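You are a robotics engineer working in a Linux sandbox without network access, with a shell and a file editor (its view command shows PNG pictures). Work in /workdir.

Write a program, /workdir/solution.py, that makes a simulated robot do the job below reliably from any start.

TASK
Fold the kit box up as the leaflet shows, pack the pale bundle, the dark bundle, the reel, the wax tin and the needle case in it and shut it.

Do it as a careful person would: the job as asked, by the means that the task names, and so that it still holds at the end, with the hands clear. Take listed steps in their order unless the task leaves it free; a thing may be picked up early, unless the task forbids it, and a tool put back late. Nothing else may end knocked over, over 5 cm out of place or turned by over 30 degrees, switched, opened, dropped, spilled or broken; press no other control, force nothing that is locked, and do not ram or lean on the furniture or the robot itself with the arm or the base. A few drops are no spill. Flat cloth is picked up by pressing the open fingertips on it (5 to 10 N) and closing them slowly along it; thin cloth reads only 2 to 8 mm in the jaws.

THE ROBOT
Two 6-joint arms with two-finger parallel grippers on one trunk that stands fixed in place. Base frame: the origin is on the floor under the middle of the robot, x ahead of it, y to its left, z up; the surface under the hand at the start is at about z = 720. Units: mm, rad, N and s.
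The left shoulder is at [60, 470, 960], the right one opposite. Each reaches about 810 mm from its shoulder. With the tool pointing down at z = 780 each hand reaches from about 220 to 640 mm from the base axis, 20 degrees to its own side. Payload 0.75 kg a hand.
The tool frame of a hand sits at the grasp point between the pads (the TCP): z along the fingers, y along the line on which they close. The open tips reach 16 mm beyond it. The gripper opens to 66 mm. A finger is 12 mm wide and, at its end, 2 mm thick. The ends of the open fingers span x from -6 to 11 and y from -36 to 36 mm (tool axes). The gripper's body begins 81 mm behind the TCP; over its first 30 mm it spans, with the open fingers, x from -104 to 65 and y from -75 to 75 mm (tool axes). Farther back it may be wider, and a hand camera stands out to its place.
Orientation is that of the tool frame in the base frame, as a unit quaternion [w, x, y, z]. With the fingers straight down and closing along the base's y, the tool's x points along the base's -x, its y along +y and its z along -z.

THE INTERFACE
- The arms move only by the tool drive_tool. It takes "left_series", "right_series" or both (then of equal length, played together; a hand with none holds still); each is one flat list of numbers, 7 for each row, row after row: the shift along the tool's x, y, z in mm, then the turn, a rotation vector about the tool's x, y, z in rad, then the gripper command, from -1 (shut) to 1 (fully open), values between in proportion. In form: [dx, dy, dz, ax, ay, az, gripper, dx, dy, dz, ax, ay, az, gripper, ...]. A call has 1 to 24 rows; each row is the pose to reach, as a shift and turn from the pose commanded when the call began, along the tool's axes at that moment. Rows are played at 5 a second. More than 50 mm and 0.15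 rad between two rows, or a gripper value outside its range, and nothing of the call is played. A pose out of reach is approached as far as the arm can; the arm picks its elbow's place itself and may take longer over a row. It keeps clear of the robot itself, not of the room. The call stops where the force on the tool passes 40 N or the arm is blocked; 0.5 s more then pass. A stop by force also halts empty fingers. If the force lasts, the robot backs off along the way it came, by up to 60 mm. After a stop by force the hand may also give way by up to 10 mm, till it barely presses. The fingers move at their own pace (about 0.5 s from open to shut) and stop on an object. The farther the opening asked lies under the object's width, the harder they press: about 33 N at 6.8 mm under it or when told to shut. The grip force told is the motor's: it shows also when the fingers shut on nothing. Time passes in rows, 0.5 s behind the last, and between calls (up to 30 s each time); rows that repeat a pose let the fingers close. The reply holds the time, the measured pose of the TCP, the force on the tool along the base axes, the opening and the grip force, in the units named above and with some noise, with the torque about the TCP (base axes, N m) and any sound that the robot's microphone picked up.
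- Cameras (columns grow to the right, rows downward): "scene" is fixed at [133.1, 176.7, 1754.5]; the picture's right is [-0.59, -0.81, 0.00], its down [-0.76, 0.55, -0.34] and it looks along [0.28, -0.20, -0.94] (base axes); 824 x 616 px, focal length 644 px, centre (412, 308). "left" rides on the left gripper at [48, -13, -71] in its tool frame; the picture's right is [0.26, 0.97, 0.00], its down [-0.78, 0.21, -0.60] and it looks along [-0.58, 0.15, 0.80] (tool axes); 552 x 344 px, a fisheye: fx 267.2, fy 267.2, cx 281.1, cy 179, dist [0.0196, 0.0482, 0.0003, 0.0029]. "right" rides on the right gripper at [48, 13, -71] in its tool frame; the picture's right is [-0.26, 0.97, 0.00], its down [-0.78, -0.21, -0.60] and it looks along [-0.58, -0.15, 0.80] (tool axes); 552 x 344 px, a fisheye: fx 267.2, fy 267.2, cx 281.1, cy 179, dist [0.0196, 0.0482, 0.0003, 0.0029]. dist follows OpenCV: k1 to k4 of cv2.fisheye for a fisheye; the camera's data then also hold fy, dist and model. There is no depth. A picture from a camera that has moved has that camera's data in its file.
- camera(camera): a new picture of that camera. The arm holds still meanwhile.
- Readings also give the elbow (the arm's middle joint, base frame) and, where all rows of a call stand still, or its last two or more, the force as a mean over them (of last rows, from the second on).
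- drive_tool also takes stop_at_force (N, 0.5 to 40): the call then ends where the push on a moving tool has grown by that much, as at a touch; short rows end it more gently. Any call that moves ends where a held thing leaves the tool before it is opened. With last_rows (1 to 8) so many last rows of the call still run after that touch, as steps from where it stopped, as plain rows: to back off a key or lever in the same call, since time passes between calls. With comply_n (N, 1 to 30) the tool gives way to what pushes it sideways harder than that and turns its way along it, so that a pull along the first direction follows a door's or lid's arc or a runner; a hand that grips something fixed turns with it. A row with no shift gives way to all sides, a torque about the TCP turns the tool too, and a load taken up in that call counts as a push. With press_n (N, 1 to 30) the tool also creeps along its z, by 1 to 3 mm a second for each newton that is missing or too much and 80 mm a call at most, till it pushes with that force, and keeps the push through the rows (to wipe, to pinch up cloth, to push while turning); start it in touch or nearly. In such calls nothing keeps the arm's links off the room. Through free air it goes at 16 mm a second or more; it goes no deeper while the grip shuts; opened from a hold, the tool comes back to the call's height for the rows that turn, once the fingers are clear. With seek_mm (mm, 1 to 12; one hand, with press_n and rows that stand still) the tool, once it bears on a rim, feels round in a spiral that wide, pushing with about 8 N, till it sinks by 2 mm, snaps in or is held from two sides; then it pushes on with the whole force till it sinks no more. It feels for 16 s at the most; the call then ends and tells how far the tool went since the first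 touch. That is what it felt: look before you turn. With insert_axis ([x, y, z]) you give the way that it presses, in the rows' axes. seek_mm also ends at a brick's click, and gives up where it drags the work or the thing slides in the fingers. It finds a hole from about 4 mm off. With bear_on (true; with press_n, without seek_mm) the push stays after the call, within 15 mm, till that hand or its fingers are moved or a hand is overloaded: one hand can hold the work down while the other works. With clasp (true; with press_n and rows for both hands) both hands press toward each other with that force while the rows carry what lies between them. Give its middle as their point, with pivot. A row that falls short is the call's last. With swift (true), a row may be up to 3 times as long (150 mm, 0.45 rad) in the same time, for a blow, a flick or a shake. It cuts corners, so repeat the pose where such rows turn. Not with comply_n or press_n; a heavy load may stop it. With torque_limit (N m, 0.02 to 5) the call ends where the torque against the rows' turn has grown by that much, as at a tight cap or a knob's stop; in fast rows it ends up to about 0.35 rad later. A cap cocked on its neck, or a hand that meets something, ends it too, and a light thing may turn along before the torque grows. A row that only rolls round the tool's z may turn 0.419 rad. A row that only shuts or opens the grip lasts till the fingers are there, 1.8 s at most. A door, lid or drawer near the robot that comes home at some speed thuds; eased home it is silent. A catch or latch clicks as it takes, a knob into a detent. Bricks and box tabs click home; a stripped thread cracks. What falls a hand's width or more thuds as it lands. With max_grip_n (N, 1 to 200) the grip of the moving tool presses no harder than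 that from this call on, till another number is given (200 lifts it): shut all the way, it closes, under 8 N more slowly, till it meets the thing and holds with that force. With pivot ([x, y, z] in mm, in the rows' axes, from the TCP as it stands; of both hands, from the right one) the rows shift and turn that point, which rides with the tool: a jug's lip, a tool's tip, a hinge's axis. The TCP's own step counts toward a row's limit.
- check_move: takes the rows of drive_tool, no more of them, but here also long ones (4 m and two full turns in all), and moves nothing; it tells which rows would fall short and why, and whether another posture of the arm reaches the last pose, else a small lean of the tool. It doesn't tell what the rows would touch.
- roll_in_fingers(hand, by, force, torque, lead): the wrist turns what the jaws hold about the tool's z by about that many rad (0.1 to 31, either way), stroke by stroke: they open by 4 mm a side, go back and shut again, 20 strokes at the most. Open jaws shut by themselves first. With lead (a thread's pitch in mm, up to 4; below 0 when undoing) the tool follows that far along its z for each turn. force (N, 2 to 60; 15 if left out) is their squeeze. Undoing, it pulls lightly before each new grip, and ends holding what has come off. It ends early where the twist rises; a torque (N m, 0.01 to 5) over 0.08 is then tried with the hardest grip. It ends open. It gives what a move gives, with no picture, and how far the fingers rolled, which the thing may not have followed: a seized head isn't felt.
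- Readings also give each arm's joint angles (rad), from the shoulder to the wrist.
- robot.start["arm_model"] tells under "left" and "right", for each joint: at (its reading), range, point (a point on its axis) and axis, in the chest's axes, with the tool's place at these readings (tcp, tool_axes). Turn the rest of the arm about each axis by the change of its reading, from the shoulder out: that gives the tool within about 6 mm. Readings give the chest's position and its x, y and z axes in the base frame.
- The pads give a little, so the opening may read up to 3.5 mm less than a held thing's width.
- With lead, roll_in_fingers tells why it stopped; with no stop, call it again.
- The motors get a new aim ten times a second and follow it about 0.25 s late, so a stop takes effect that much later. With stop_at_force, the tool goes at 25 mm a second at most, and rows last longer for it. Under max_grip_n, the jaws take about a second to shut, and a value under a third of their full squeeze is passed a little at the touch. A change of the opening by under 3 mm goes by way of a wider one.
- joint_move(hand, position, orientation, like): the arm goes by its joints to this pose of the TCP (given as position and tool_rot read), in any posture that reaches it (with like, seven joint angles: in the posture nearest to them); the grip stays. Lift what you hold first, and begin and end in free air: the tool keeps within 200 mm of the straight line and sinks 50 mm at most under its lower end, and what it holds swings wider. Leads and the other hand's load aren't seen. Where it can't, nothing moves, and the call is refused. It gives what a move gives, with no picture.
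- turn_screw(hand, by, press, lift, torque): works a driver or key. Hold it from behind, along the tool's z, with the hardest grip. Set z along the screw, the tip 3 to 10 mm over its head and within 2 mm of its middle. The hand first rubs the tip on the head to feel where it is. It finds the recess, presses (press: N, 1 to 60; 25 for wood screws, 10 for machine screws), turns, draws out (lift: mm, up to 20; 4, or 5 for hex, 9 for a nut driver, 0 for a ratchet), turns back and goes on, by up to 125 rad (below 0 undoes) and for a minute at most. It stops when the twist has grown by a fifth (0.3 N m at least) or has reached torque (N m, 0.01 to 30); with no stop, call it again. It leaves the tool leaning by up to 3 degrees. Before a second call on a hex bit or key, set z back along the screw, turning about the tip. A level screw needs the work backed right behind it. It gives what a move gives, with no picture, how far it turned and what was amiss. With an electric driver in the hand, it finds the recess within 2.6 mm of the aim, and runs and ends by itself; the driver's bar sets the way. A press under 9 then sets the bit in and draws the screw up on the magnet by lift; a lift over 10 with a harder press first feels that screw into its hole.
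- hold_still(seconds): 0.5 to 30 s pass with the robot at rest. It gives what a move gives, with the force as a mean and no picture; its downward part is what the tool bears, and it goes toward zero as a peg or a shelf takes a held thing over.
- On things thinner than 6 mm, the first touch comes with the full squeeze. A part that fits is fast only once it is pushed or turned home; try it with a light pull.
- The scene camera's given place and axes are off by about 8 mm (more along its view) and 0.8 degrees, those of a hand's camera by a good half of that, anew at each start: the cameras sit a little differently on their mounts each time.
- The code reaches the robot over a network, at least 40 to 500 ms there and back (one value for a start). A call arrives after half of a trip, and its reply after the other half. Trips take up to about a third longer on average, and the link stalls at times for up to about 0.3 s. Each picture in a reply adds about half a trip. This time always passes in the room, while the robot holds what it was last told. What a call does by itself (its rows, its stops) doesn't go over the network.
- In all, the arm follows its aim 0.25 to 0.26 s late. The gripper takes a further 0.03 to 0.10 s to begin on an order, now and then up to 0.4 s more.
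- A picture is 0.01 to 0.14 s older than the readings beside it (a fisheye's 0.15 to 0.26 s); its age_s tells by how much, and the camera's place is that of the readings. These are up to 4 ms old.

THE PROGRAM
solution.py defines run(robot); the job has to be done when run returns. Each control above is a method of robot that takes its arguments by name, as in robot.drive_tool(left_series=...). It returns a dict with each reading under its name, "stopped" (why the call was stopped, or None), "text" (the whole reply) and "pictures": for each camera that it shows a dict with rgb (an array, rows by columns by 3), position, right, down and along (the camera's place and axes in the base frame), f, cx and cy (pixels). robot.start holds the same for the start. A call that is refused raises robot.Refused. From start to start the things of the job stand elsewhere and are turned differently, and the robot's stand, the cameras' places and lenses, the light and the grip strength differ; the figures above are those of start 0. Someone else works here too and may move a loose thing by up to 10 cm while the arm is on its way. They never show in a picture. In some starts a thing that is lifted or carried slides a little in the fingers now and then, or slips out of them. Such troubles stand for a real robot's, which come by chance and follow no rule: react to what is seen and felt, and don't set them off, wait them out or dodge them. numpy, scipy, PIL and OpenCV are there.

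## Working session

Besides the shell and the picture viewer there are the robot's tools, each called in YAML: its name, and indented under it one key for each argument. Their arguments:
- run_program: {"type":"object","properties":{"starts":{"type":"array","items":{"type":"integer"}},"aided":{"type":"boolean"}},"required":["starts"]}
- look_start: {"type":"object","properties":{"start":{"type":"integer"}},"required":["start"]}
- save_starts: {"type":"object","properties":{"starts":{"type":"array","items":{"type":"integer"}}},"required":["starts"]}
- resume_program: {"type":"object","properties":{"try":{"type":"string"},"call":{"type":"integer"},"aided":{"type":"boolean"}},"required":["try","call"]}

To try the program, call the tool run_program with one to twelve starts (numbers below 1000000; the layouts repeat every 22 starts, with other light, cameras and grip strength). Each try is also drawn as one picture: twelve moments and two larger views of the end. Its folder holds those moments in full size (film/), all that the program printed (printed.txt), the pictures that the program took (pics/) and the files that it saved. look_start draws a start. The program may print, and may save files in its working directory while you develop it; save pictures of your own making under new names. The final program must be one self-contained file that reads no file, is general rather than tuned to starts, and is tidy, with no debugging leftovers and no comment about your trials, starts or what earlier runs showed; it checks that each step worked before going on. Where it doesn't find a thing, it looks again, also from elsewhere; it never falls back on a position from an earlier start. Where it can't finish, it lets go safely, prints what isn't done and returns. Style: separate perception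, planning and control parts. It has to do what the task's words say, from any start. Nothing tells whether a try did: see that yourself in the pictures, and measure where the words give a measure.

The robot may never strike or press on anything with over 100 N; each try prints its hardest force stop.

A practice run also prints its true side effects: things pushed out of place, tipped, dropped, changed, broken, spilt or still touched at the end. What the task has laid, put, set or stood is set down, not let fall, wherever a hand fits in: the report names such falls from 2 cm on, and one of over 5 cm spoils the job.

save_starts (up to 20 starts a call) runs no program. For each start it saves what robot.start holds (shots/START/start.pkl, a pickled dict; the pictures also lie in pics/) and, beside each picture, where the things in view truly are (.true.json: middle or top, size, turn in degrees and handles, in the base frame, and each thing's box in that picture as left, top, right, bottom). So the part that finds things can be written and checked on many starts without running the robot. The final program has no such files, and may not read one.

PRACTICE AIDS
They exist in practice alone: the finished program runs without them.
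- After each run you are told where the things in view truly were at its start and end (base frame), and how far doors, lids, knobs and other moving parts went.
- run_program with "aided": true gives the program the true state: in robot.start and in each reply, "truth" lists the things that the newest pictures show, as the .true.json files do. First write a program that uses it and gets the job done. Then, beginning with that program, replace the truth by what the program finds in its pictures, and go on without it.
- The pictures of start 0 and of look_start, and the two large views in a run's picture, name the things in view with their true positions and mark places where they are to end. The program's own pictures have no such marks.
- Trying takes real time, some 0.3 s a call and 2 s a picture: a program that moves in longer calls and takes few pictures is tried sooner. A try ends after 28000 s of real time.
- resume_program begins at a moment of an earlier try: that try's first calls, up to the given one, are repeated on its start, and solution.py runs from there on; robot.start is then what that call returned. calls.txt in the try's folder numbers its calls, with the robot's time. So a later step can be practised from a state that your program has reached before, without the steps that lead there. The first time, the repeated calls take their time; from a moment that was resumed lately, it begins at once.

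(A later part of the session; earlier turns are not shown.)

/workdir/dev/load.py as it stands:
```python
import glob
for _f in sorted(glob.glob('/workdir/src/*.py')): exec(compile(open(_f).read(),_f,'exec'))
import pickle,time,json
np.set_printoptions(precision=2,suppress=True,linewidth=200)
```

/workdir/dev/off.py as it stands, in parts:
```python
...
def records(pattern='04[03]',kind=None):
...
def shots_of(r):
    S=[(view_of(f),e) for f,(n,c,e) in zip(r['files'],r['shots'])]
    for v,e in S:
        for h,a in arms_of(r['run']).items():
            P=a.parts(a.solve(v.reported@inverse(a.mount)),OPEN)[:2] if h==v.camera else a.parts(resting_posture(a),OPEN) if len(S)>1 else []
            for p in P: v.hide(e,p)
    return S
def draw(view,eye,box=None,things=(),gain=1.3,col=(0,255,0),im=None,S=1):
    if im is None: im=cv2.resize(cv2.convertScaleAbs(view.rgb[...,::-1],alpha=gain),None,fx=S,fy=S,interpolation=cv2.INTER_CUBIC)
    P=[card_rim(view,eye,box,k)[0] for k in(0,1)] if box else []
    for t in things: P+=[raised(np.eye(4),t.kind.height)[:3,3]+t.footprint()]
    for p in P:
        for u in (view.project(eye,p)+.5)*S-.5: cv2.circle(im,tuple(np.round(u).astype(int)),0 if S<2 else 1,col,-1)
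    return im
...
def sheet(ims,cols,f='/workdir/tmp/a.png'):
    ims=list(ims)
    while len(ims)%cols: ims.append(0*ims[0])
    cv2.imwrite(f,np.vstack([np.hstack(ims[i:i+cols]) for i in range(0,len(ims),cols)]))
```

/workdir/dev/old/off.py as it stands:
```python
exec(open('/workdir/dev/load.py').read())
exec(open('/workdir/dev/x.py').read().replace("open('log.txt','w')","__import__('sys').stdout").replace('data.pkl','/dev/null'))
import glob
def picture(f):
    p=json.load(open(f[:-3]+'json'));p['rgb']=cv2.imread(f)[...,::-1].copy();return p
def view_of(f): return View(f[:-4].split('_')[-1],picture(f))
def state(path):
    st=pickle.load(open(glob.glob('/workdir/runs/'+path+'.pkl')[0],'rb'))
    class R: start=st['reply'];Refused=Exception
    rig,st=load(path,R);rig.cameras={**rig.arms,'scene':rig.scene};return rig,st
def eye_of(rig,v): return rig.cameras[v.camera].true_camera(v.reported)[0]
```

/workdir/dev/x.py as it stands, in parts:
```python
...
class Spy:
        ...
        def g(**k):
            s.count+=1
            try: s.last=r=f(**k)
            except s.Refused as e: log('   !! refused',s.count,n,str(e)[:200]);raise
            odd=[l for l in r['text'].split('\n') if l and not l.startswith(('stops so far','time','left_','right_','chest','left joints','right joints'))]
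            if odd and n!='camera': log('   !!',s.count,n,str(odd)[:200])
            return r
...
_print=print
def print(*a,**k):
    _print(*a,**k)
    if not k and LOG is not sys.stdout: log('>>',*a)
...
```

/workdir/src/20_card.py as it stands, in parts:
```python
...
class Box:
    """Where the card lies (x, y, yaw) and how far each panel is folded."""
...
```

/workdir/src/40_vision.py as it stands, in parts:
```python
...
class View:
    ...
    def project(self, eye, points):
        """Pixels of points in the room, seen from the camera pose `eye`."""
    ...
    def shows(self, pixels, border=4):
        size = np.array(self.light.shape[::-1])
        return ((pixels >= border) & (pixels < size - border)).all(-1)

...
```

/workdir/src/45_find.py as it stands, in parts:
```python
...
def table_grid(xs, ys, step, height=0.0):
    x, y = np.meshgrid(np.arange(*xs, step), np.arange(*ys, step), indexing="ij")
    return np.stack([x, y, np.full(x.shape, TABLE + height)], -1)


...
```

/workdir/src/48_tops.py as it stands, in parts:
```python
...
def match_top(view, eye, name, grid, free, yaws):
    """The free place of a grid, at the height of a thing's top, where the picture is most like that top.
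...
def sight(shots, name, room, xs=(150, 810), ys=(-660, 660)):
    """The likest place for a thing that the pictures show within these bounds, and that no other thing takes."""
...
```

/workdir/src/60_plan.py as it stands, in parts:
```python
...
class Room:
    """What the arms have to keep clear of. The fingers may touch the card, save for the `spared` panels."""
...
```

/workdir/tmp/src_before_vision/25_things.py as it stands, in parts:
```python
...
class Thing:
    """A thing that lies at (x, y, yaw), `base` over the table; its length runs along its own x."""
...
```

```bash
cd /workdir; awk '/== pack the pale bundle 1/,/== pack the dark/' runs/046_start332/log.txt | cut -c1-150 | head -40; echo; awk '/== pack the reel 1/,/== pack the wax/' runs/046_start335/log.txt | cut -c1-150 | head -40; echo; awk '/== pack the needle case 1/,/== shut/' runs/046_start345/log.txt | grep -v -e bundle -e reel -e wax -e _back_off| cut -c1-150 | head -50
```

```text
== pack the pale bundle 1 t=1802 #869
  thing pale bundle [588.2 392.8 182. ] 0.0
    left ease 4 lean 15 width 25 [588.2 392.8 182. ] -> [424.4  -4.4  91.1]
    carry      l [198.9 436.5  40.5] lag [-1.9  0.8 -0.4] F [-9  1  3] w 48.6 #873 
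    carry      l [207.3 435.5   6.2] lag [-2.3 -0.4 -1.8] F [-9  2  4] w 48.6 #878 
    carry      l [210.6 435.8   7.4] lag [ 1.1 -0.  -0.6] F [-9  1  3] w 0.0 #880 
>> Setback (pack the pale bundle): the pale bundle is not in the jaws
    _back_off  l [211.5 436.1   9.5] lag [0.9 0.3 0.1] F [ 0  0 -6] w 24.1 #881 
    _back_off  l [201.4 435.9 136.9] lag [2.4 0.4 3.3] F [ 1  0 -5] w 24.1 #882 
== find the pale bundle 2 t=1830 #883
  thing pale bundle [586.5 444.5 182. ] 0.0
  thing dark bundle [376.5 385.  180. ] 0.0
  thing reel [ 652.5 -354.2  231. ] 0.0
  thing wax tin [ 423.8 -309.   114. ] 0.0
  thing needle case [ 555.8 -266.2  240. ] 0.0
== pack the pale bundle 2 t=1870 #910
  thing pale bundle [586.2 444.2 182. ] 0.0
    left ease 4 lean 15 width 25 [586.2 444.2 182. ] -> [424.4  -4.4  91.1]
    carry      l [199.9 488.5  38.7] lag [ 0.2  1.3 -2.1] F [-9  1  3] w 49.0 #914 
    carry      l [206.8 484.9   8.5] lag [-1.7 -2.5  0.5] F [-10   1   4] w 49.0 #919 
    carry      l [209.7 487.4   8.3] lag [1.1 0.1 0.3] F [-8  1  2] w 24.1 #921 
    carry      l [34.2 42.4 40.5] lag [-3.8  0.4 -2. ] F [0 1 3] w 24.1 #923 
    carry      l [38.5 41.8 11.4] lag [ 0.5 -0.2  0.9] F [-9 11  9] w 24.1 #928 
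    carry      l [38.5 42.1  6.6] lag [ 0.5  0.1 -3.9] F [0 0 1] w 31.1 #929 
    carry      l [ 40.5  66.  101. ] lag [2.5 0.2 1.7] F [ 11 -13  -4] w 66.1 #930 
  thing pale bundle [425.4  -4.4 452. ] 2.5 local [39. 42.]
== pack the dark bundle 1 t=1944 #933

== pack the reel 1 t=2878 #1265
  thing reel [ 396.2 -300.5   -8. ] 0.0
    right ease 10 lean 15 width 48 [ 396.2 -300.5  100. ] -> [423.6 -78.  137.4]
    carry      r [  -6.8 -240.5   42.5] lag [-2.1  1.   1.7] F [1 1 3] w 65.7 #1269 
    carry      r [  -3.8 -249.6    8.2] lag [-0.2  0.6  0.2] F [2 2 4] w 65.7 #1274 
    carry      r [  -3.9 -250.3    7.2] lag [-0.3 -0.2 -0.8] F [3 2 3] w 0.0 #1275 
>> Setback (pack the reel): the reel is not in the jaws
    _back_off  r [  -5.1 -251.4   10. ] lag [-1.2 -1.1  0.8] F [ 6  4 -6] w 24.0 #1276 
    _back_off  r [  -6.4 -239.   132. ] lag [-0.9 -0.2 -1.6] F [ 0  0 -6] w 24.0 #1277 
== find the reel 1 t=2912 #1278
  thing pale bundle [425.4  -7.1 272. ] 2.5 local [37.7 41.8]
  thing dark bundle [351.5 -13.5 272. ] 2.5 local [-36.4  38.4]
  thing reel [ 436.5 -340.2   -8. ] 0.0
  thing wax tin [ 578.5 -296.2   66. ] 0.0
  thing needle case [ 625. -417.  208.] 0.0
== pack the reel 2 t=2967 #1306
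  thing reel [ 437.  -339.2   -8. ] 0.0
    right ease 10 lean 15 width 48 [ 437.  -339.2  100. ] -> [423.6 -78.  137.4]
    carry      r [  32.6 -281.4   40.6] lag [-1.8  0.5 -0.2] F [1 2 3] w 66.0 #1310 
    carry      r [  34.  -289.9    7.9] lag [-1.6  0.7 -0.1] F [2 1 4] w 66.0 #1313 
    carry      r [  35.6 -290.9    7.2] lag [ 0.1 -0.3 -0.8] F [3 1 0] w 46.2 #1318 
    carry      r [ 33.2 -31.1  41.2] lag [ 0.2 -2.1 -1.3] F [-6 -7  2] w 45.9 #1320 
    carry      r [ 32.3 -29.4  10.7] lag [-0.7 -0.4  0.2] F [-9 -9  7] w 45.9 #1325 
    carry      r [ 32.6 -29.2   8.2] lag [-0.4 -0.2 -2.3] F [-7 -8  3] w 54.0 #1326 
    carry      r [ 15.8 -10.5  98.4] lag [-0.4  1.7 -1. ] F [ 1  1 -6] w 66.0 #1327 
  thing reel [422.6 -77.5  34. ] 2.5 local [ 32.  -28.5]
== pack the wax tin 1 t=3044 #1330

== pack the needle case 1 t=1884 #918
  thing needle case [ 335. -311.  277.] 0.0
>> Setback (pack the needle case): the needle case is not where it was
== find the needle case 1 t=1899 #924
  thing needle case [ 334.5 -310.2  278. ] 0.0
== pack the needle case 2 t=1943 #952
  thing needle case [ 334.5 -310.2  278. ] 0.0
>> Setback (pack the needle case): the needle case is not where it was
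== find the needle case 2 t=1987 #958
  thing needle case [ 334.5 -310.2  278. ] 0.0
== pack the needle case 3 t=2026 #985
  thing needle case [ 334.5 -310.2  278. ] 0.0
>> Setback (pack the needle case): the needle case is not where it was
== find the needle case 3 t=2070 #991
  thing needle case [ 335. -311.  277.] 0.0
== pack the needle case 4 t=2122 #1020
  thing needle case [ 335. -311.  277.] 0.0
>> Setback (pack the needle case): the needle case is not where it was
== find the needle case 4 t=2167 #1026
  thing needle case [ 334.5 -310.2  278. ] 0.0
== pack the needle case 5 t=2217 #1055
  thing needle case [ 334.5 -310.2  278. ] 0.0
>> Setback (pack the needle case): the needle case is not where it was
== find the needle case 5 t=2262 #1061
  thing needle case [ 335.  -310.2  277. ] 0.0
== pack the needle case 6 t=2317 #1090
  thing needle case [ 335.  -310.2  277. ] 0.0
>> Setback (pack the needle case): the needle case is not where it was
== find the needle case 6 t=2359 #1096
  thing needle case [ 335. -311.  277.] 0.0
== pack the needle case 7 t=2423 #1127
  thing needle case [ 334.8 -311.2  277. ] 0.0
    right ease 2 lean 0 width 22 [ 334.8 -311.2  277. ] -> [386.6 -22.2 271.1]
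    carry      r [ -56.3 -259.8   43. ] lag [1.1 1.2 1. ] F [2 0 3] w 45.7 #1131 
    carry      r [ -56.2 -261.2    7.2] lag [ 1.2 -0.2 -0.8] F [-5 -3  5] w 45.7 #1136 
    carry      r [ -54.6 -260.4    7.1] lag [ 2.8  0.6 -0.9] F [-4 -3  4] w 21.1 #1137 
    carry      r [-1.9 23.5 40.4] lag [-1.9 -3.5 -2.1] F [ -7 -11   2] w 21.1 #1139 
    carry      r [-0.3 26.7 10. ] lag [-0.3 -0.3 -0.5] F [-4 -6  4] w 21.1 #1144 
    carry      r [ 0.7 27.8  9.7] lag [ 0.7  0.8 -0.8] F [-5 -5  2] w 28.1 #1145 
    carry      r [ -0.2  27.  103.4] lag [-0.2 -0.   0.9] F [ 1  2 -6] w 66.0 #1146 
  thing needle case [386.3 -22.5 270. ] 2.5 local [-0.3 26.8]
== shut the lid 1 t=2490 #1149
```

View /workdir/runs/046_start331/film.png

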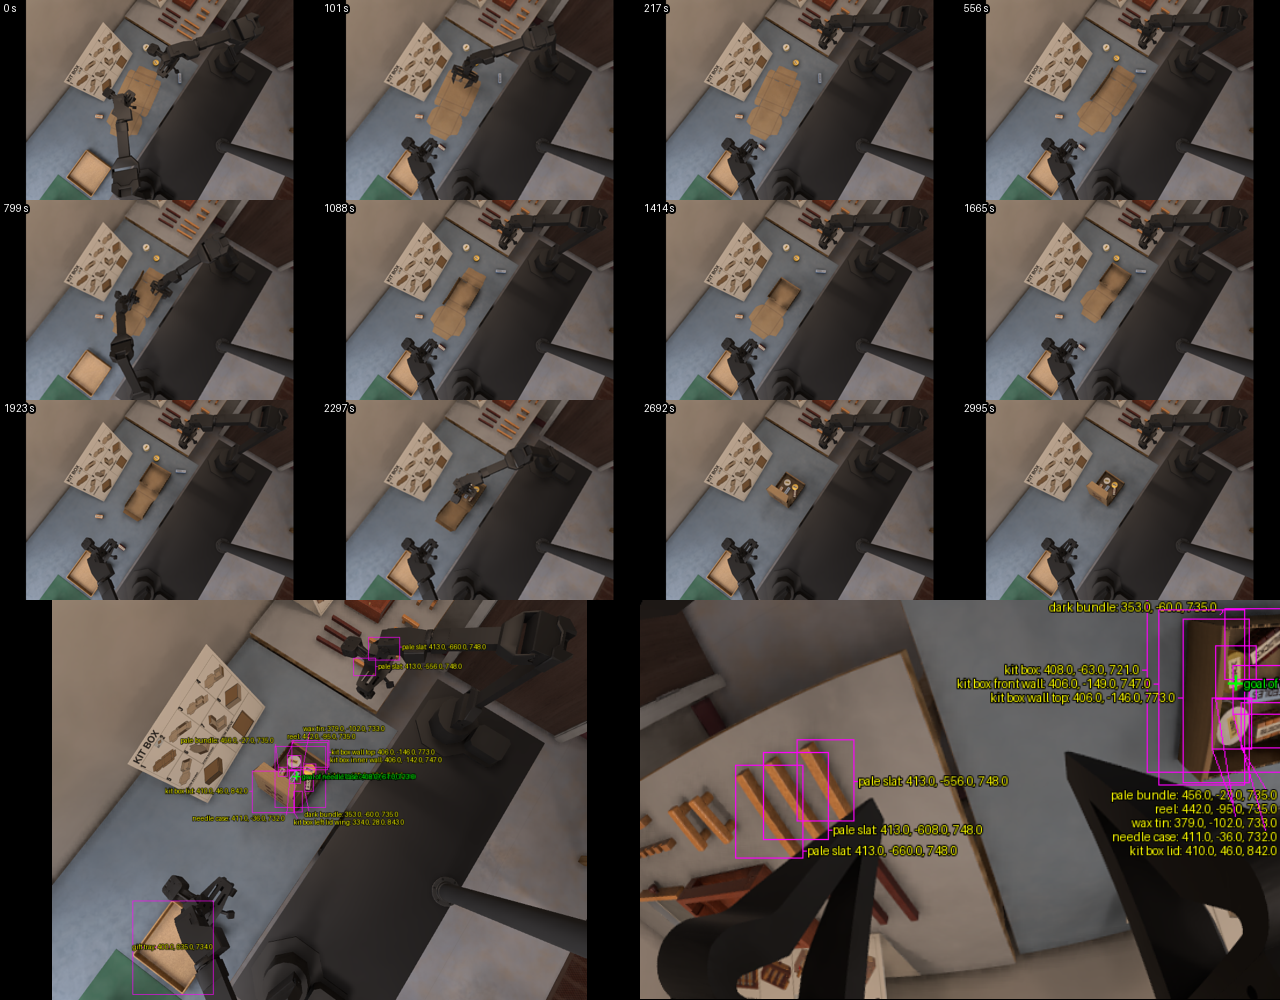

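```bash
cd /workdir; grep -e '^##' -e '^==' -e '^>>' -e '!!' runs/046_start331/log.txt | cut -c1-165 | awk '/roll the front wall over 1/,0'; grep -h -A9 '_tuck_flap' runs/046_start338/log.txt | head -14 | cut -c1-130; python3 - <<'E'
exec(open('/workdir/dev/off.py').read())
R=[r for r in records('046','thing') if r['id'].startswith('046.345') and r['what']=='needle case']
ims=[]
for r in R[:8:2]:
    (v,e),=shots_of(r);room=Room();room.box=Box(*r['box']);x,y,_=r['things']['needle case'][0];s=sight([(v,e)],'needle case',room,(x-130,x+130),(y-130,y+130));_print(r['id'],s.likeness,s.thing.place)
    ims.append(draw(v,e,None,[Thing('needle case',*r['things']['needle case'])],gain=1))
sheet(ims,2)
E
```

```text
== roll the front wall over 1 t=1338 #591
## t=1413 #626 [404.5  -1.1   0.5] front=90 ridge=90 inner=90 sL=90 feL=90 beL=91 sR=90 feR=90 beR=102
== seat the tabs 1 t=1413 #626
   !! 631 drive_tool ['heard: click, click']
## t=1457 #645 [403.6  -2.2   0.3] front=90 ridge=90 inner=90 sL=90 feL=90 beL=91 sR=90 feR=90 beR=102
== bring the card within reach 4 t=1457 #645
## t=1525 #677 [ 394.7 -132.    -0.2] front=90 ridge=90 inner=90 sL=90 feL=90 beL=91 sR=90 feR=90 beR=102
== fold wing -1 1 t=1525 #677
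## t=1664 #734 [ 402.5 -136.5    0.2] front=90 ridge=90 inner=90 sL=90 feL=90 beL=91 wL=94 sR=90 feR=90 beR=102
== fold wing +1 1 t=1664 #734
## t=1790 #782 [ 407.1 -136.9    2.8] front=90 ridge=90 inner=90 sL=90 feL=90 beL=91 wL=94 sR=90 feR=90 beR=102 wR=95
== fold the flap 1 t=1790 #782
## t=1922 #839 [ 404.8 -140.5    2.7] front=90 ridge=90 inner=90 flap=53 sL=90 feL=90 beL=90 wL=94 sR=90 feR=90 beR=102 wR=96
== bring the card within reach 5 t=1922 #839
## t=1994 #867 [385.7 -47.    1. ] front=90 ridge=90 inner=90 flap=54 sL=90 feL=90 beL=90 wL=94 sR=90 feR=90 beR=101 wR=96
== raise the back wall 1 t=1994 #867
## t=2068 #899 [385.  -47.8   1. ] front=90 ridge=90 inner=90 back=18 flap=52 sL=90 feL=90 beL=90 wL=95 sR=90 feR=90 beR=101 wR=95
== pack the pale bundle 1 t=2068 #899
== pack the dark bundle 1 t=2122 #922
== pack the reel 1 t=2171 #945
== pack the wax tin 1 t=2221 #967
== pack the needle case 1 t=2263 #986
== fold back ear -1 2 t=2302 #1005
## t=2381 #1039 [388.3 -45.7   0.7] front=90 ridge=90 inner=90 back=19 flap=53 sL=90 feL=90 beL=91 wL=95 sR=90 feR=90 beR=102 wR=95
== shut the lid 1 t=2381 #1039
>> Setback (shut the lid): the flap does not go in behind the front wall
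## t=2488 #1095 [392.3 -47.9   0.4] front=90 ridge=90 inner=90 back=51 lid=42 flap=62 sL=90 feL=90 beL=91 wL=95 sR=90 feR=90 beR=102 wR=100
== shut the lid 2 t=2488 #1095
>> Setback (shut the lid): the flap does not go in behind the front wall
## t=2586 #1145 [394.8 -50.9   0.8] front=90 ridge=90 inner=90 back=52 lid=42 flap=64 sL=90 feL=90 beL=91 wL=95 sR=90 feR=90 beR=98 wR=105
== shut the lid 3 t=2586 #1145
>> Setback (shut the lid): the flap does not go in behind the front wall
## t=2691 #1196 [400.  -52.9   0.1] front=90 ridge=90 inner=90 back=70 lid=20 flap=73 sL=90 feL=90 beL=91 wL=114 sR=90 feR=90 beR=97 wR=105
== shut the lid 4 t=2691 #1196
>> Setback (shut the lid): the flap does not go in behind the front wall
## t=2790 #1245 [403.  -56.   -0.1] front=90 ridge=90 inner=90 back=52 lid=44 flap=64 sL=90 feL=90 beL=92 wL=96 sR=90 feR=90 beR=96 wR=96
== shut the lid 5 t=2790 #1245
>> Setback (shut the lid): the flap does not go in behind the front wall
## t=2887 #1295 [405.9 -57.   -0.6] front=90 ridge=90 inner=90 back=52 lid=45 flap=64 sL=90 feL=90 beL=92 wL=95 sR=90 feR=90 beR=95 wR=97
== shut the lid 6 t=2887 #1295
>> Setback (shut the lid): the flap does not go in behind the front wall
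## t=2994 #1346 [410.2 -60.   -1.2] front=90 ridge=90 inner=90 back=52 lid=46 flap=67 sL=90 feL=90 beL=92 wL=93 sR=90 feR=90 beR=94 wR=96
    _tuck_flap r [  -4.3 -122.3   57.4] lag [-4.3 -1.  -2.1] F [-6 -3  3] w 0.0 | H [-2.   0.3 -0. ] #1015 
    _tuck_flap r [  -0.8 -104.7   61.9] lag [-0.8 -1.4 -1. ] F [-8 -6  1] w 0.0 | H [-1.7 -0.3 -1.5] #1020 
    _tuck_flap r [   0.  -100.8   58.3] lag [ 0.  -5.5 -4.7] F [ -9 -11   0] w 0.0 | H [-1.  -0.1 -1.1] #1021 
    _tuck_flap r [  1.7 -94.8  58. ] lag [ 1.7 -7.5 -5. ] F [ -3 -10  -2] w 0.0 | H [-0.1 -0.   1.1] #1022 
    _tuck_flap r [ -2.7 -75.6  61.9] lag [-2.7  3.7 -1.1] F [-4 -7 -2] w 0.0 | H [ 0.3 -0.8  3.1] #1023 
    _tuck_flap r [ -4.9 -71.2  63. ] lag [-4.9  8.1  0.1] F [-4 -7  0] w 0.0 | H [ 0.1 -0.8  1.6] #1024 
    _tuck_flap r [ -7.9 -73.4  50.9] lag [-7.9  5.9 -4.6] F [-1 -2  8] w 0.0 | H [-1.  -0.1 -3. ] #1025 
    _tuck_flap l [-1.6  7.5 73.4] lag [-1.6  1.5 -3.1] F [-4  7  4] w 0.0 | H [-7.9  6.  -4.6] #1026 
    _tuck_flap l [-0.9  5.7 69.6] lag [-0.9  1.4 -0. ] F [-10  15  12] w 0.0 | H [-7.6  5.6 -4.7] #1027 
    _tuck_flap r [  -3.9 -142.4   80.1] lag [ 3.7  1.3 -0.6] F [ 7  5 -6] w 0.0 | H [-1.3 -0.9 -2.6] #1028 
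    shut_lid   l [-2.5  5.2 56.7] lag [-2.5  2.  -5.9] F [-6 10  4] w 0.0 #1029 
    shut_lid   l [-3.   4.9 52.8] lag [-3.   2.4 -2.7] F [-8 10  7] w 0.0 #1030 
    shut_lid   l [-2.9  4.9 52.5] lag [-2.9  2.3 -3.1] F [-6  5 12] w 0.0 #1031 
    shut_lid   l [-2.6  3.5 66.8] lag [-2.6  0.9 -0.8] F [ 1 -2 -6] w 0.0 #1032 
046.345.38 0.15174925 [ 280.8 -186.5  175. ]
046.345.42 0.25883025 [ 262.2 -328.5   88. ]
046.345.46 0.2538581 [ 262.2 -326.5   88. ]
046.345.50 0.6760515 [ 334.8 -311.2  277. ]
```

View /workdir/tmp/a.png

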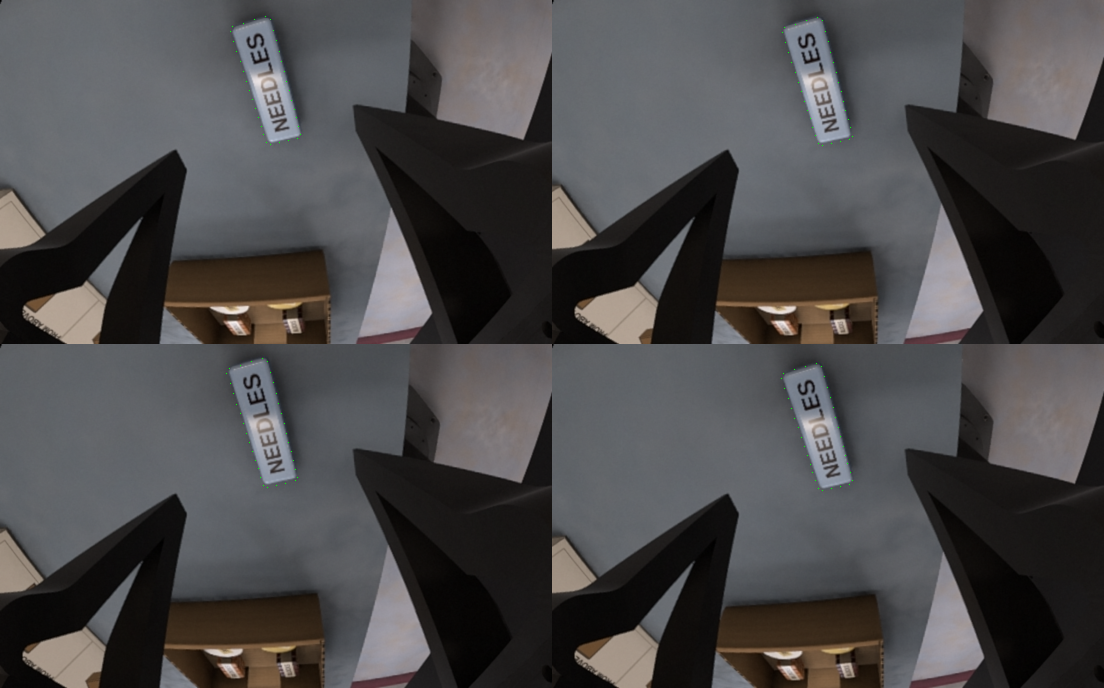

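```bash
cd /workdir; python3 - <<'E'
exec(open('/workdir/dev/off.py').read())
R=[r for r in records('046','card') if r['id'].startswith('046.331')]
ims=[]
for r in (R[-7],R[-6],R[-1]):
    for v,e in shots_of(r)[:2]: ims.append(draw(v,e,None,gain=1.7,S=1))
sheet(ims,2,'/workdir/tmp/b.png')
E
awk '/== fold back ear -1 1/,/== fold back ear \+1 1/' runs/046_start331/log.txt | cut -c1-170;  grep '^##' runs/046_start331/log.txt | head -16 | cut -c1-120
```

```text
== fold back ear -1 1 t=1008 #453
    team 26/12 gap 39 cpu 11
    press      r [-82.2 -24.4  32.7] lag [ 0.4  0.  -0.8] F [-6 -3  4] w 2.0 #460 
    press      r [-81.8 -24.1  32.6] lag [ 0.8  0.3 -0.9] F [-4 -5 13] w 2.0 #461 
    press      r [-81.2 -24.   32.5] lag [0.6 0.  0.1] F [-7 -7 30] w 2.0 #462 
    left Style(lean=-15, flip=-1) holder lean 40.0 [-81.8 -24.1  32.3]
    fold_ear   l [-99.5 112.5  31. ] lag [-0.9 -1.2  0.1] F [ 3 -8 -6] w 15.6 | H [0.7 0.3 0.2] #465 
    fold_ear   l [-78.4  96.4  30.1] lag [ 0.3  0.3 -0.9] F [-5  8  2] w 55.4 | H [0.9 0.4 0. ] #466 
    fold_ear   l [-85.1  52.3  31.9] lag [-3.3 -0.8  0.9] F [-4  8  3] w 49.6 | H [1.1 0.4 0.1] #467 
   !! 468 drive_tool ['stopped in row 3 (right hand): the force on the tool passed its limit at 40 N (the readings are from after the stop); the commanded pose is now the
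>> Setback (fold back ear -1): a move was cut short: stopped in row 3 (right hand): the force on the tool passed its limit at 40 N (the readings are from after the stop);
    _back_off  l [-76.4  41.4  43.1] lag [ 2.2 -4.1 12.1] F [ 3 -4 -6] w 24.1 #469 
    _back_off  l [-79.7  56.4 145.3] lag [-0.8 -0.8  9.9] F [ 0 -1 -5] w 24.1 #470 
    _back_off  r [-79.2 -21.5  41.8] lag [2.1 1.9 7.3] F [ 6  5 -7] w 23.8 #471 
    _back_off  r [-81.  -51.1 147.5] lag [2.  0.8 7.7] F [ 0  1 -6] w 23.8 #472 
## t=1087 #485 [407.3  -4.    4.9] sL=88 feL=97 beL=92 sR=86 feR=87 beR=-10
== fold back ear +1 1 t=1087 #485
## t=386 #188 [377.3 -54.    3.1] 
## t=555 #258 [372.4 -54.8   0.7] sR=86 feR=-10 beR=-10
## t=632 #289 [404.   -1.   -0.2] sR=86 feR=-10 beR=-10
## t=757 #357 [404.8  -5.2   4.4] sL=46 sR=85 feR=-11 beR=-10
## t=849 #392 [405.2  -5.1   4.4] sL=89 feL=-25 beL=-24 sR=85 feR=-10 beR=-10
## t=936 #423 [405.8  -4.8   4.6] sL=88 feL=94 beL=-24 sR=85 feR=-11 beR=-10
## t=1008 #453 [405.7  -5.9   4.6] sL=89 feL=95 beL=-25 sR=86 feR=88 beR=-10
## t=1087 #485 [407.3  -4.    4.9] sL=88 feL=97 beL=92 sR=86 feR=87 beR=-10
## t=1166 #518 [428.8  10.3  11.8] sL=87 feL=97 beL=91 sR=82 feR=88 beR=103
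## t=1240 #551 [406.7  -0.5   1. ] sL=87 feL=97 beL=91 sR=82 feR=87 beR=102
## t=1338 #591 [405.3   1.1   0.9] front=42 ridge=6 inner=6 sL=87 feL=97 beL=92 sR=82 feR=87 beR=102
## t=1413 #626 [404.5  -1.1   0.5] front=90 ridge=90 inner=90 sL=90 feL=90 beL=91 sR=90 feR=90 beR=102
## t=1457 #645 [403.6  -2.2   0.3] front=90 ridge=90 inner=90 sL=90 feL=90 beL=91 sR=90 feR=90 beR=102
## t=1525 #677 [ 394.7 -132.    -0.2] front=90 ridge=90 inner=90 sL=90 feL=90 beL=91 sR=90 feR=90 beR=102
## t=1664 #734 [ 402.5 -136.5    0.2] front=90 ridge=90 inner=90 sL=90 feL=90 beL=91 wL=94 sR=90 feR=90 beR=102
## t=1790 #782 [ 407.1 -136.9    2.8] front=90 ridge=90 inner=90 sL=90 feL=90 beL=91 wL=94 sR=90 feR=90 beR=102 wR=95
```

View /workdir/tmp/b.png

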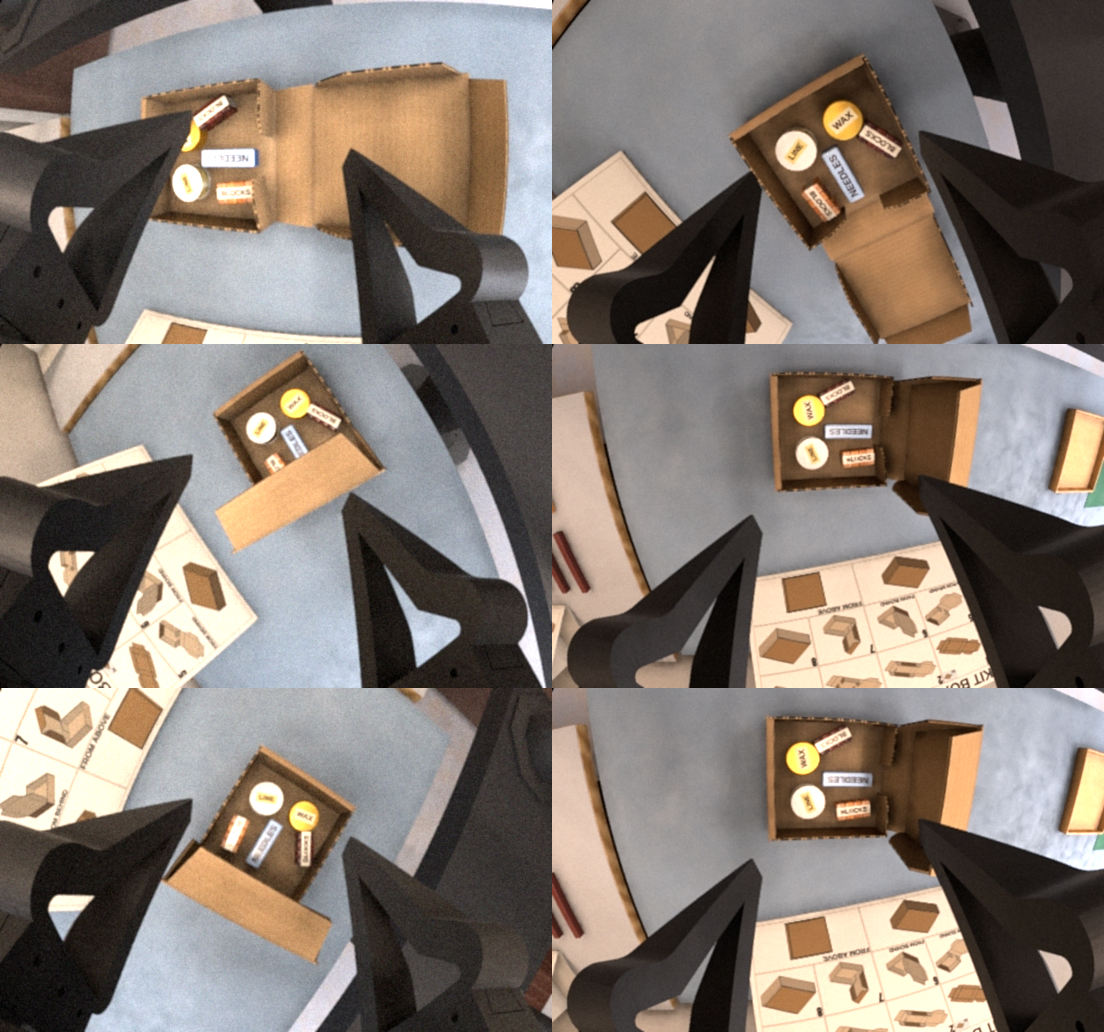

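```bash
cd /workdir; python3 - <<'E'
exec(open('/workdir/dev/off.py').read())
R=[r for r in records('046','thing') if r['id'].startswith('046.345') and r['what']=='needle case']
for r in R[:8:2]:
    (v,e),=shots_of(r);x,y,_=r['things']['needle case'][0];g=table_grid((x-60,x+60),(y-60,y+60),2.,18);fr=np.linalg.norm(g[...,:2]-(x,y),axis=2)<8
    _print(r['id'],(fr&v.shows(v.project(e,g))).sum(),fr.sum(),[(a,round(float(match_top(v,e,'needle case',g,fr,[a])[0]),2)) for a in(90,97,105,270,273,277,281,285)])
E
grep -n "def shows" -A8 src/40_vision.py
cat runs/04[0356]_*/log.txt | grep -o "thing [a-z ]* \[.*local \[.*" | sed 's/\[[^]]*\]//; s/ [0-9.]* *| TRUE \[[^]]*\]//' | python3 -c "
import sys,re,collections,numpy as np
D=collections.defaultdict(list)
for l in sys.stdin: D[l.split()[1]].append([abs(float(v)) for v in re.findall(r'local \[(.*)\]',l)[0].split()])
for k,v in D.items(): print(k,len(v),np.min(v,0),np.max(v,0))"
for f in runs/04[356]_*/log.txt; do awk '/^== fold back ear/{s=$5;t=$6} /^##/{if(s){k=(s=="-1")?"beL":"beR"; for(i=1;i<=NF;i++) if(index($i,k)==1) printf "%s/%s ", substr($i,5), t; s=""}}' $f; done; echo; awk '/== fold wing -1 1/,/== fold wing \+1 1/' runs/046_start335/log.txt | grep -e glance -e '##' -e '==' -e Style | cut -c1-140
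```

```text
046.345.38 45 45 [(90, 0.31), (97, 0.57), (105, 0.31), (270, 0.26), (273, 0.44), (277, 0.62), (281, 0.55), (285, 0.38)]
046.345.42 45 45 [(90, 0.29), (97, 0.56), (105, 0.32), (270, 0.25), (273, 0.45), (277, 0.61), (281, 0.54), (285, 0.36)]
046.345.46 45 45 [(90, 0.3), (97, 0.57), (105, 0.32), (270, 0.23), (273, 0.41), (277, 0.6), (281, 0.51), (285, 0.31)]
046.345.50 45 45 [(90, 0.29), (97, 0.56), (105, 0.3), (270, 0.29), (273, 0.48), (277, 0.63), (281, 0.56), (285, 0.38)]
52:    def shows(self, pixels, border=4):
53-        size = np.array(self.light.shape[::-1])
54-        return ((pixels >= border) & (pixels < size - border)).all(-1)
55-
56-    @staticmethod
57-    def sample(plane, pixels):
58-        if not pixels.size:
59-            return np.zeros(pixels.shape[:-1] + plane.shape[2:])
60-        grid = pixels.astype(np.float32).reshape(len(pixels), -1, 2)
dark 71 [ 7.3 26.5] [ 48.5 319.6]
pale 81 [ 3.7 24.2] [ 96.7 264.5]
reel 57 [27.5 19.8] [ 64.3 258. ]
wax 57 [26.6 18.6] [100.4 251.1]
needle 39 [ 0.  22.5] [  9.9 257. ]
98/1 97/1 99/1 99/1 98/1 98/1 92/1 98/1 99/1 102/1 98/1 98/1 98/1 100/1 99/1 99/1 99/1 99/1 92/1 98/1 99/1 99/1 99/1 98/1 102/1 99/1 95/1 98/1 95/1 98/1 100/1 102/1 99/1 100/1 101/1 99/1 101/1 100/1 99/1 99/1 97/1 99/1 100/1 101/1 100/1 100/1 99/1 99/1 99/1 92/1 103/1 91/2 99/1 98/1 99/1 98/1 100/1 98/1 98/1 99/1 98/1 97/1 99/1 95/1 98/1 98/1 98/1 98/1 98/1 98/1 99/1 104/1 93/1 98/1 
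== fold wing -1 1 t=1587 #692
    right Style(lean=-25, flip=1) holder lean 30.0 [ 44.9 225.6   2.3]
  glance t=1630 #713 [ 402.3 -127.1    0.4] 
  glance t=1641 #720 [ 413.  -128.8    2.3] 
  glance t=1652 #727 [ 414.9 -128.7    2.4] 
  glance t=1664 #734 [ 430.8 -129.4    5.5] 
  glance t=1675 #741 [ 431.1 -129.6    5.5] 
  glance t=1686 #747 [ 445.4 -128.6    8.3] 
## t=1723 #760 [ 445.3 -127.4    8.3] front=90 ridge=90 inner=90 sL=90 feL=90 beL=99 wL=2 sR=90 feR=90 beR=97
== bring the card within reach 7 t=1723 #760
## t=1795 #790 [ 398.7 -139.4    4. ] front=90 ridge=90 inner=90 sL=90 feL=90 beL=100 wL=2 sR=90 feR=90 beR=97
== fold wing -1 2 t=1795 #790
    right Style(lean=-25, flip=1) holder lean 37.0 [ 44.9 223.9   5. ]
  glance t=1837 #809 [ 403.3 -141.6    4.7] 
  glance t=1848 #816 [ 414.8 -142.8    6.8] 
  glance t=1859 #822 [ 415.7 -143.2    6.9] 
  glance t=1870 #829 [ 429.1 -141.4    9.3] 
  glance t=1881 #836 [ 428.7 -141.6    9.3] 
  glance t=1893 #843 [ 449.5 -139.8   13.4] 
## t=1932 #856 [ 449.  -138.2   13.4] front=90 ridge=90 inner=90 sL=90 feL=90 beL=99 wL=2 sR=90 feR=90 beR=97
== bring the card within reach 8 t=1932 #856
## t=2009 #890 [ 415.7 -138.2    7.2] front=90 ridge=90 inner=90 sL=90 feL=90 beL=99 wL=2 sR=90 feR=90 beR=97
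== bring the card within reach 9 t=2009 #890
## t=2072 #919 [ 410.  -138.3    4.9] front=90 ridge=90 inner=90 sL=90 feL=90 beL=97 wL=2 sR=90 feR=90 beR=97
== fold wing -1 3 t=2072 #919
    right Style(lean=-25, flip=1) holder lean 37.0 [ 45.5 223.9   5.1]
  glance t=2113 #937 [ 413.7 -140.8    5.4] 
  glance t=2123 #943 [ 423.9 -142.3    7.4] 
  glance t=2134 #949 [ 425.6 -142.6    7.6] 
  glance t=2144 #955 [ 437.  -142.4    9.9] 
  glance t=2155 #962 [ 437.1 -141.6    9.7] wL=12
    left Style(lean=10, flip=1) holder lean 30.0 [ 51.7 174.6   4.6]
## t=2248 #997 [ 432.8 -141.4    7.8] front=90 ridge=90 inner=90 sL=90 feL=90 beL=97 wL=90 sR=90 feR=90 beR=97
== bring the card within reach 10 t=2248 #997
## t=2328 #1032 [ 397.4 -139.2    3.5] front=90 ridge=90 inner=90 sL=90 feL=90 beL=99 wL=90 sR=90 feR=90 beR=97
== fold wing +1 1 t=2328 #1032
```

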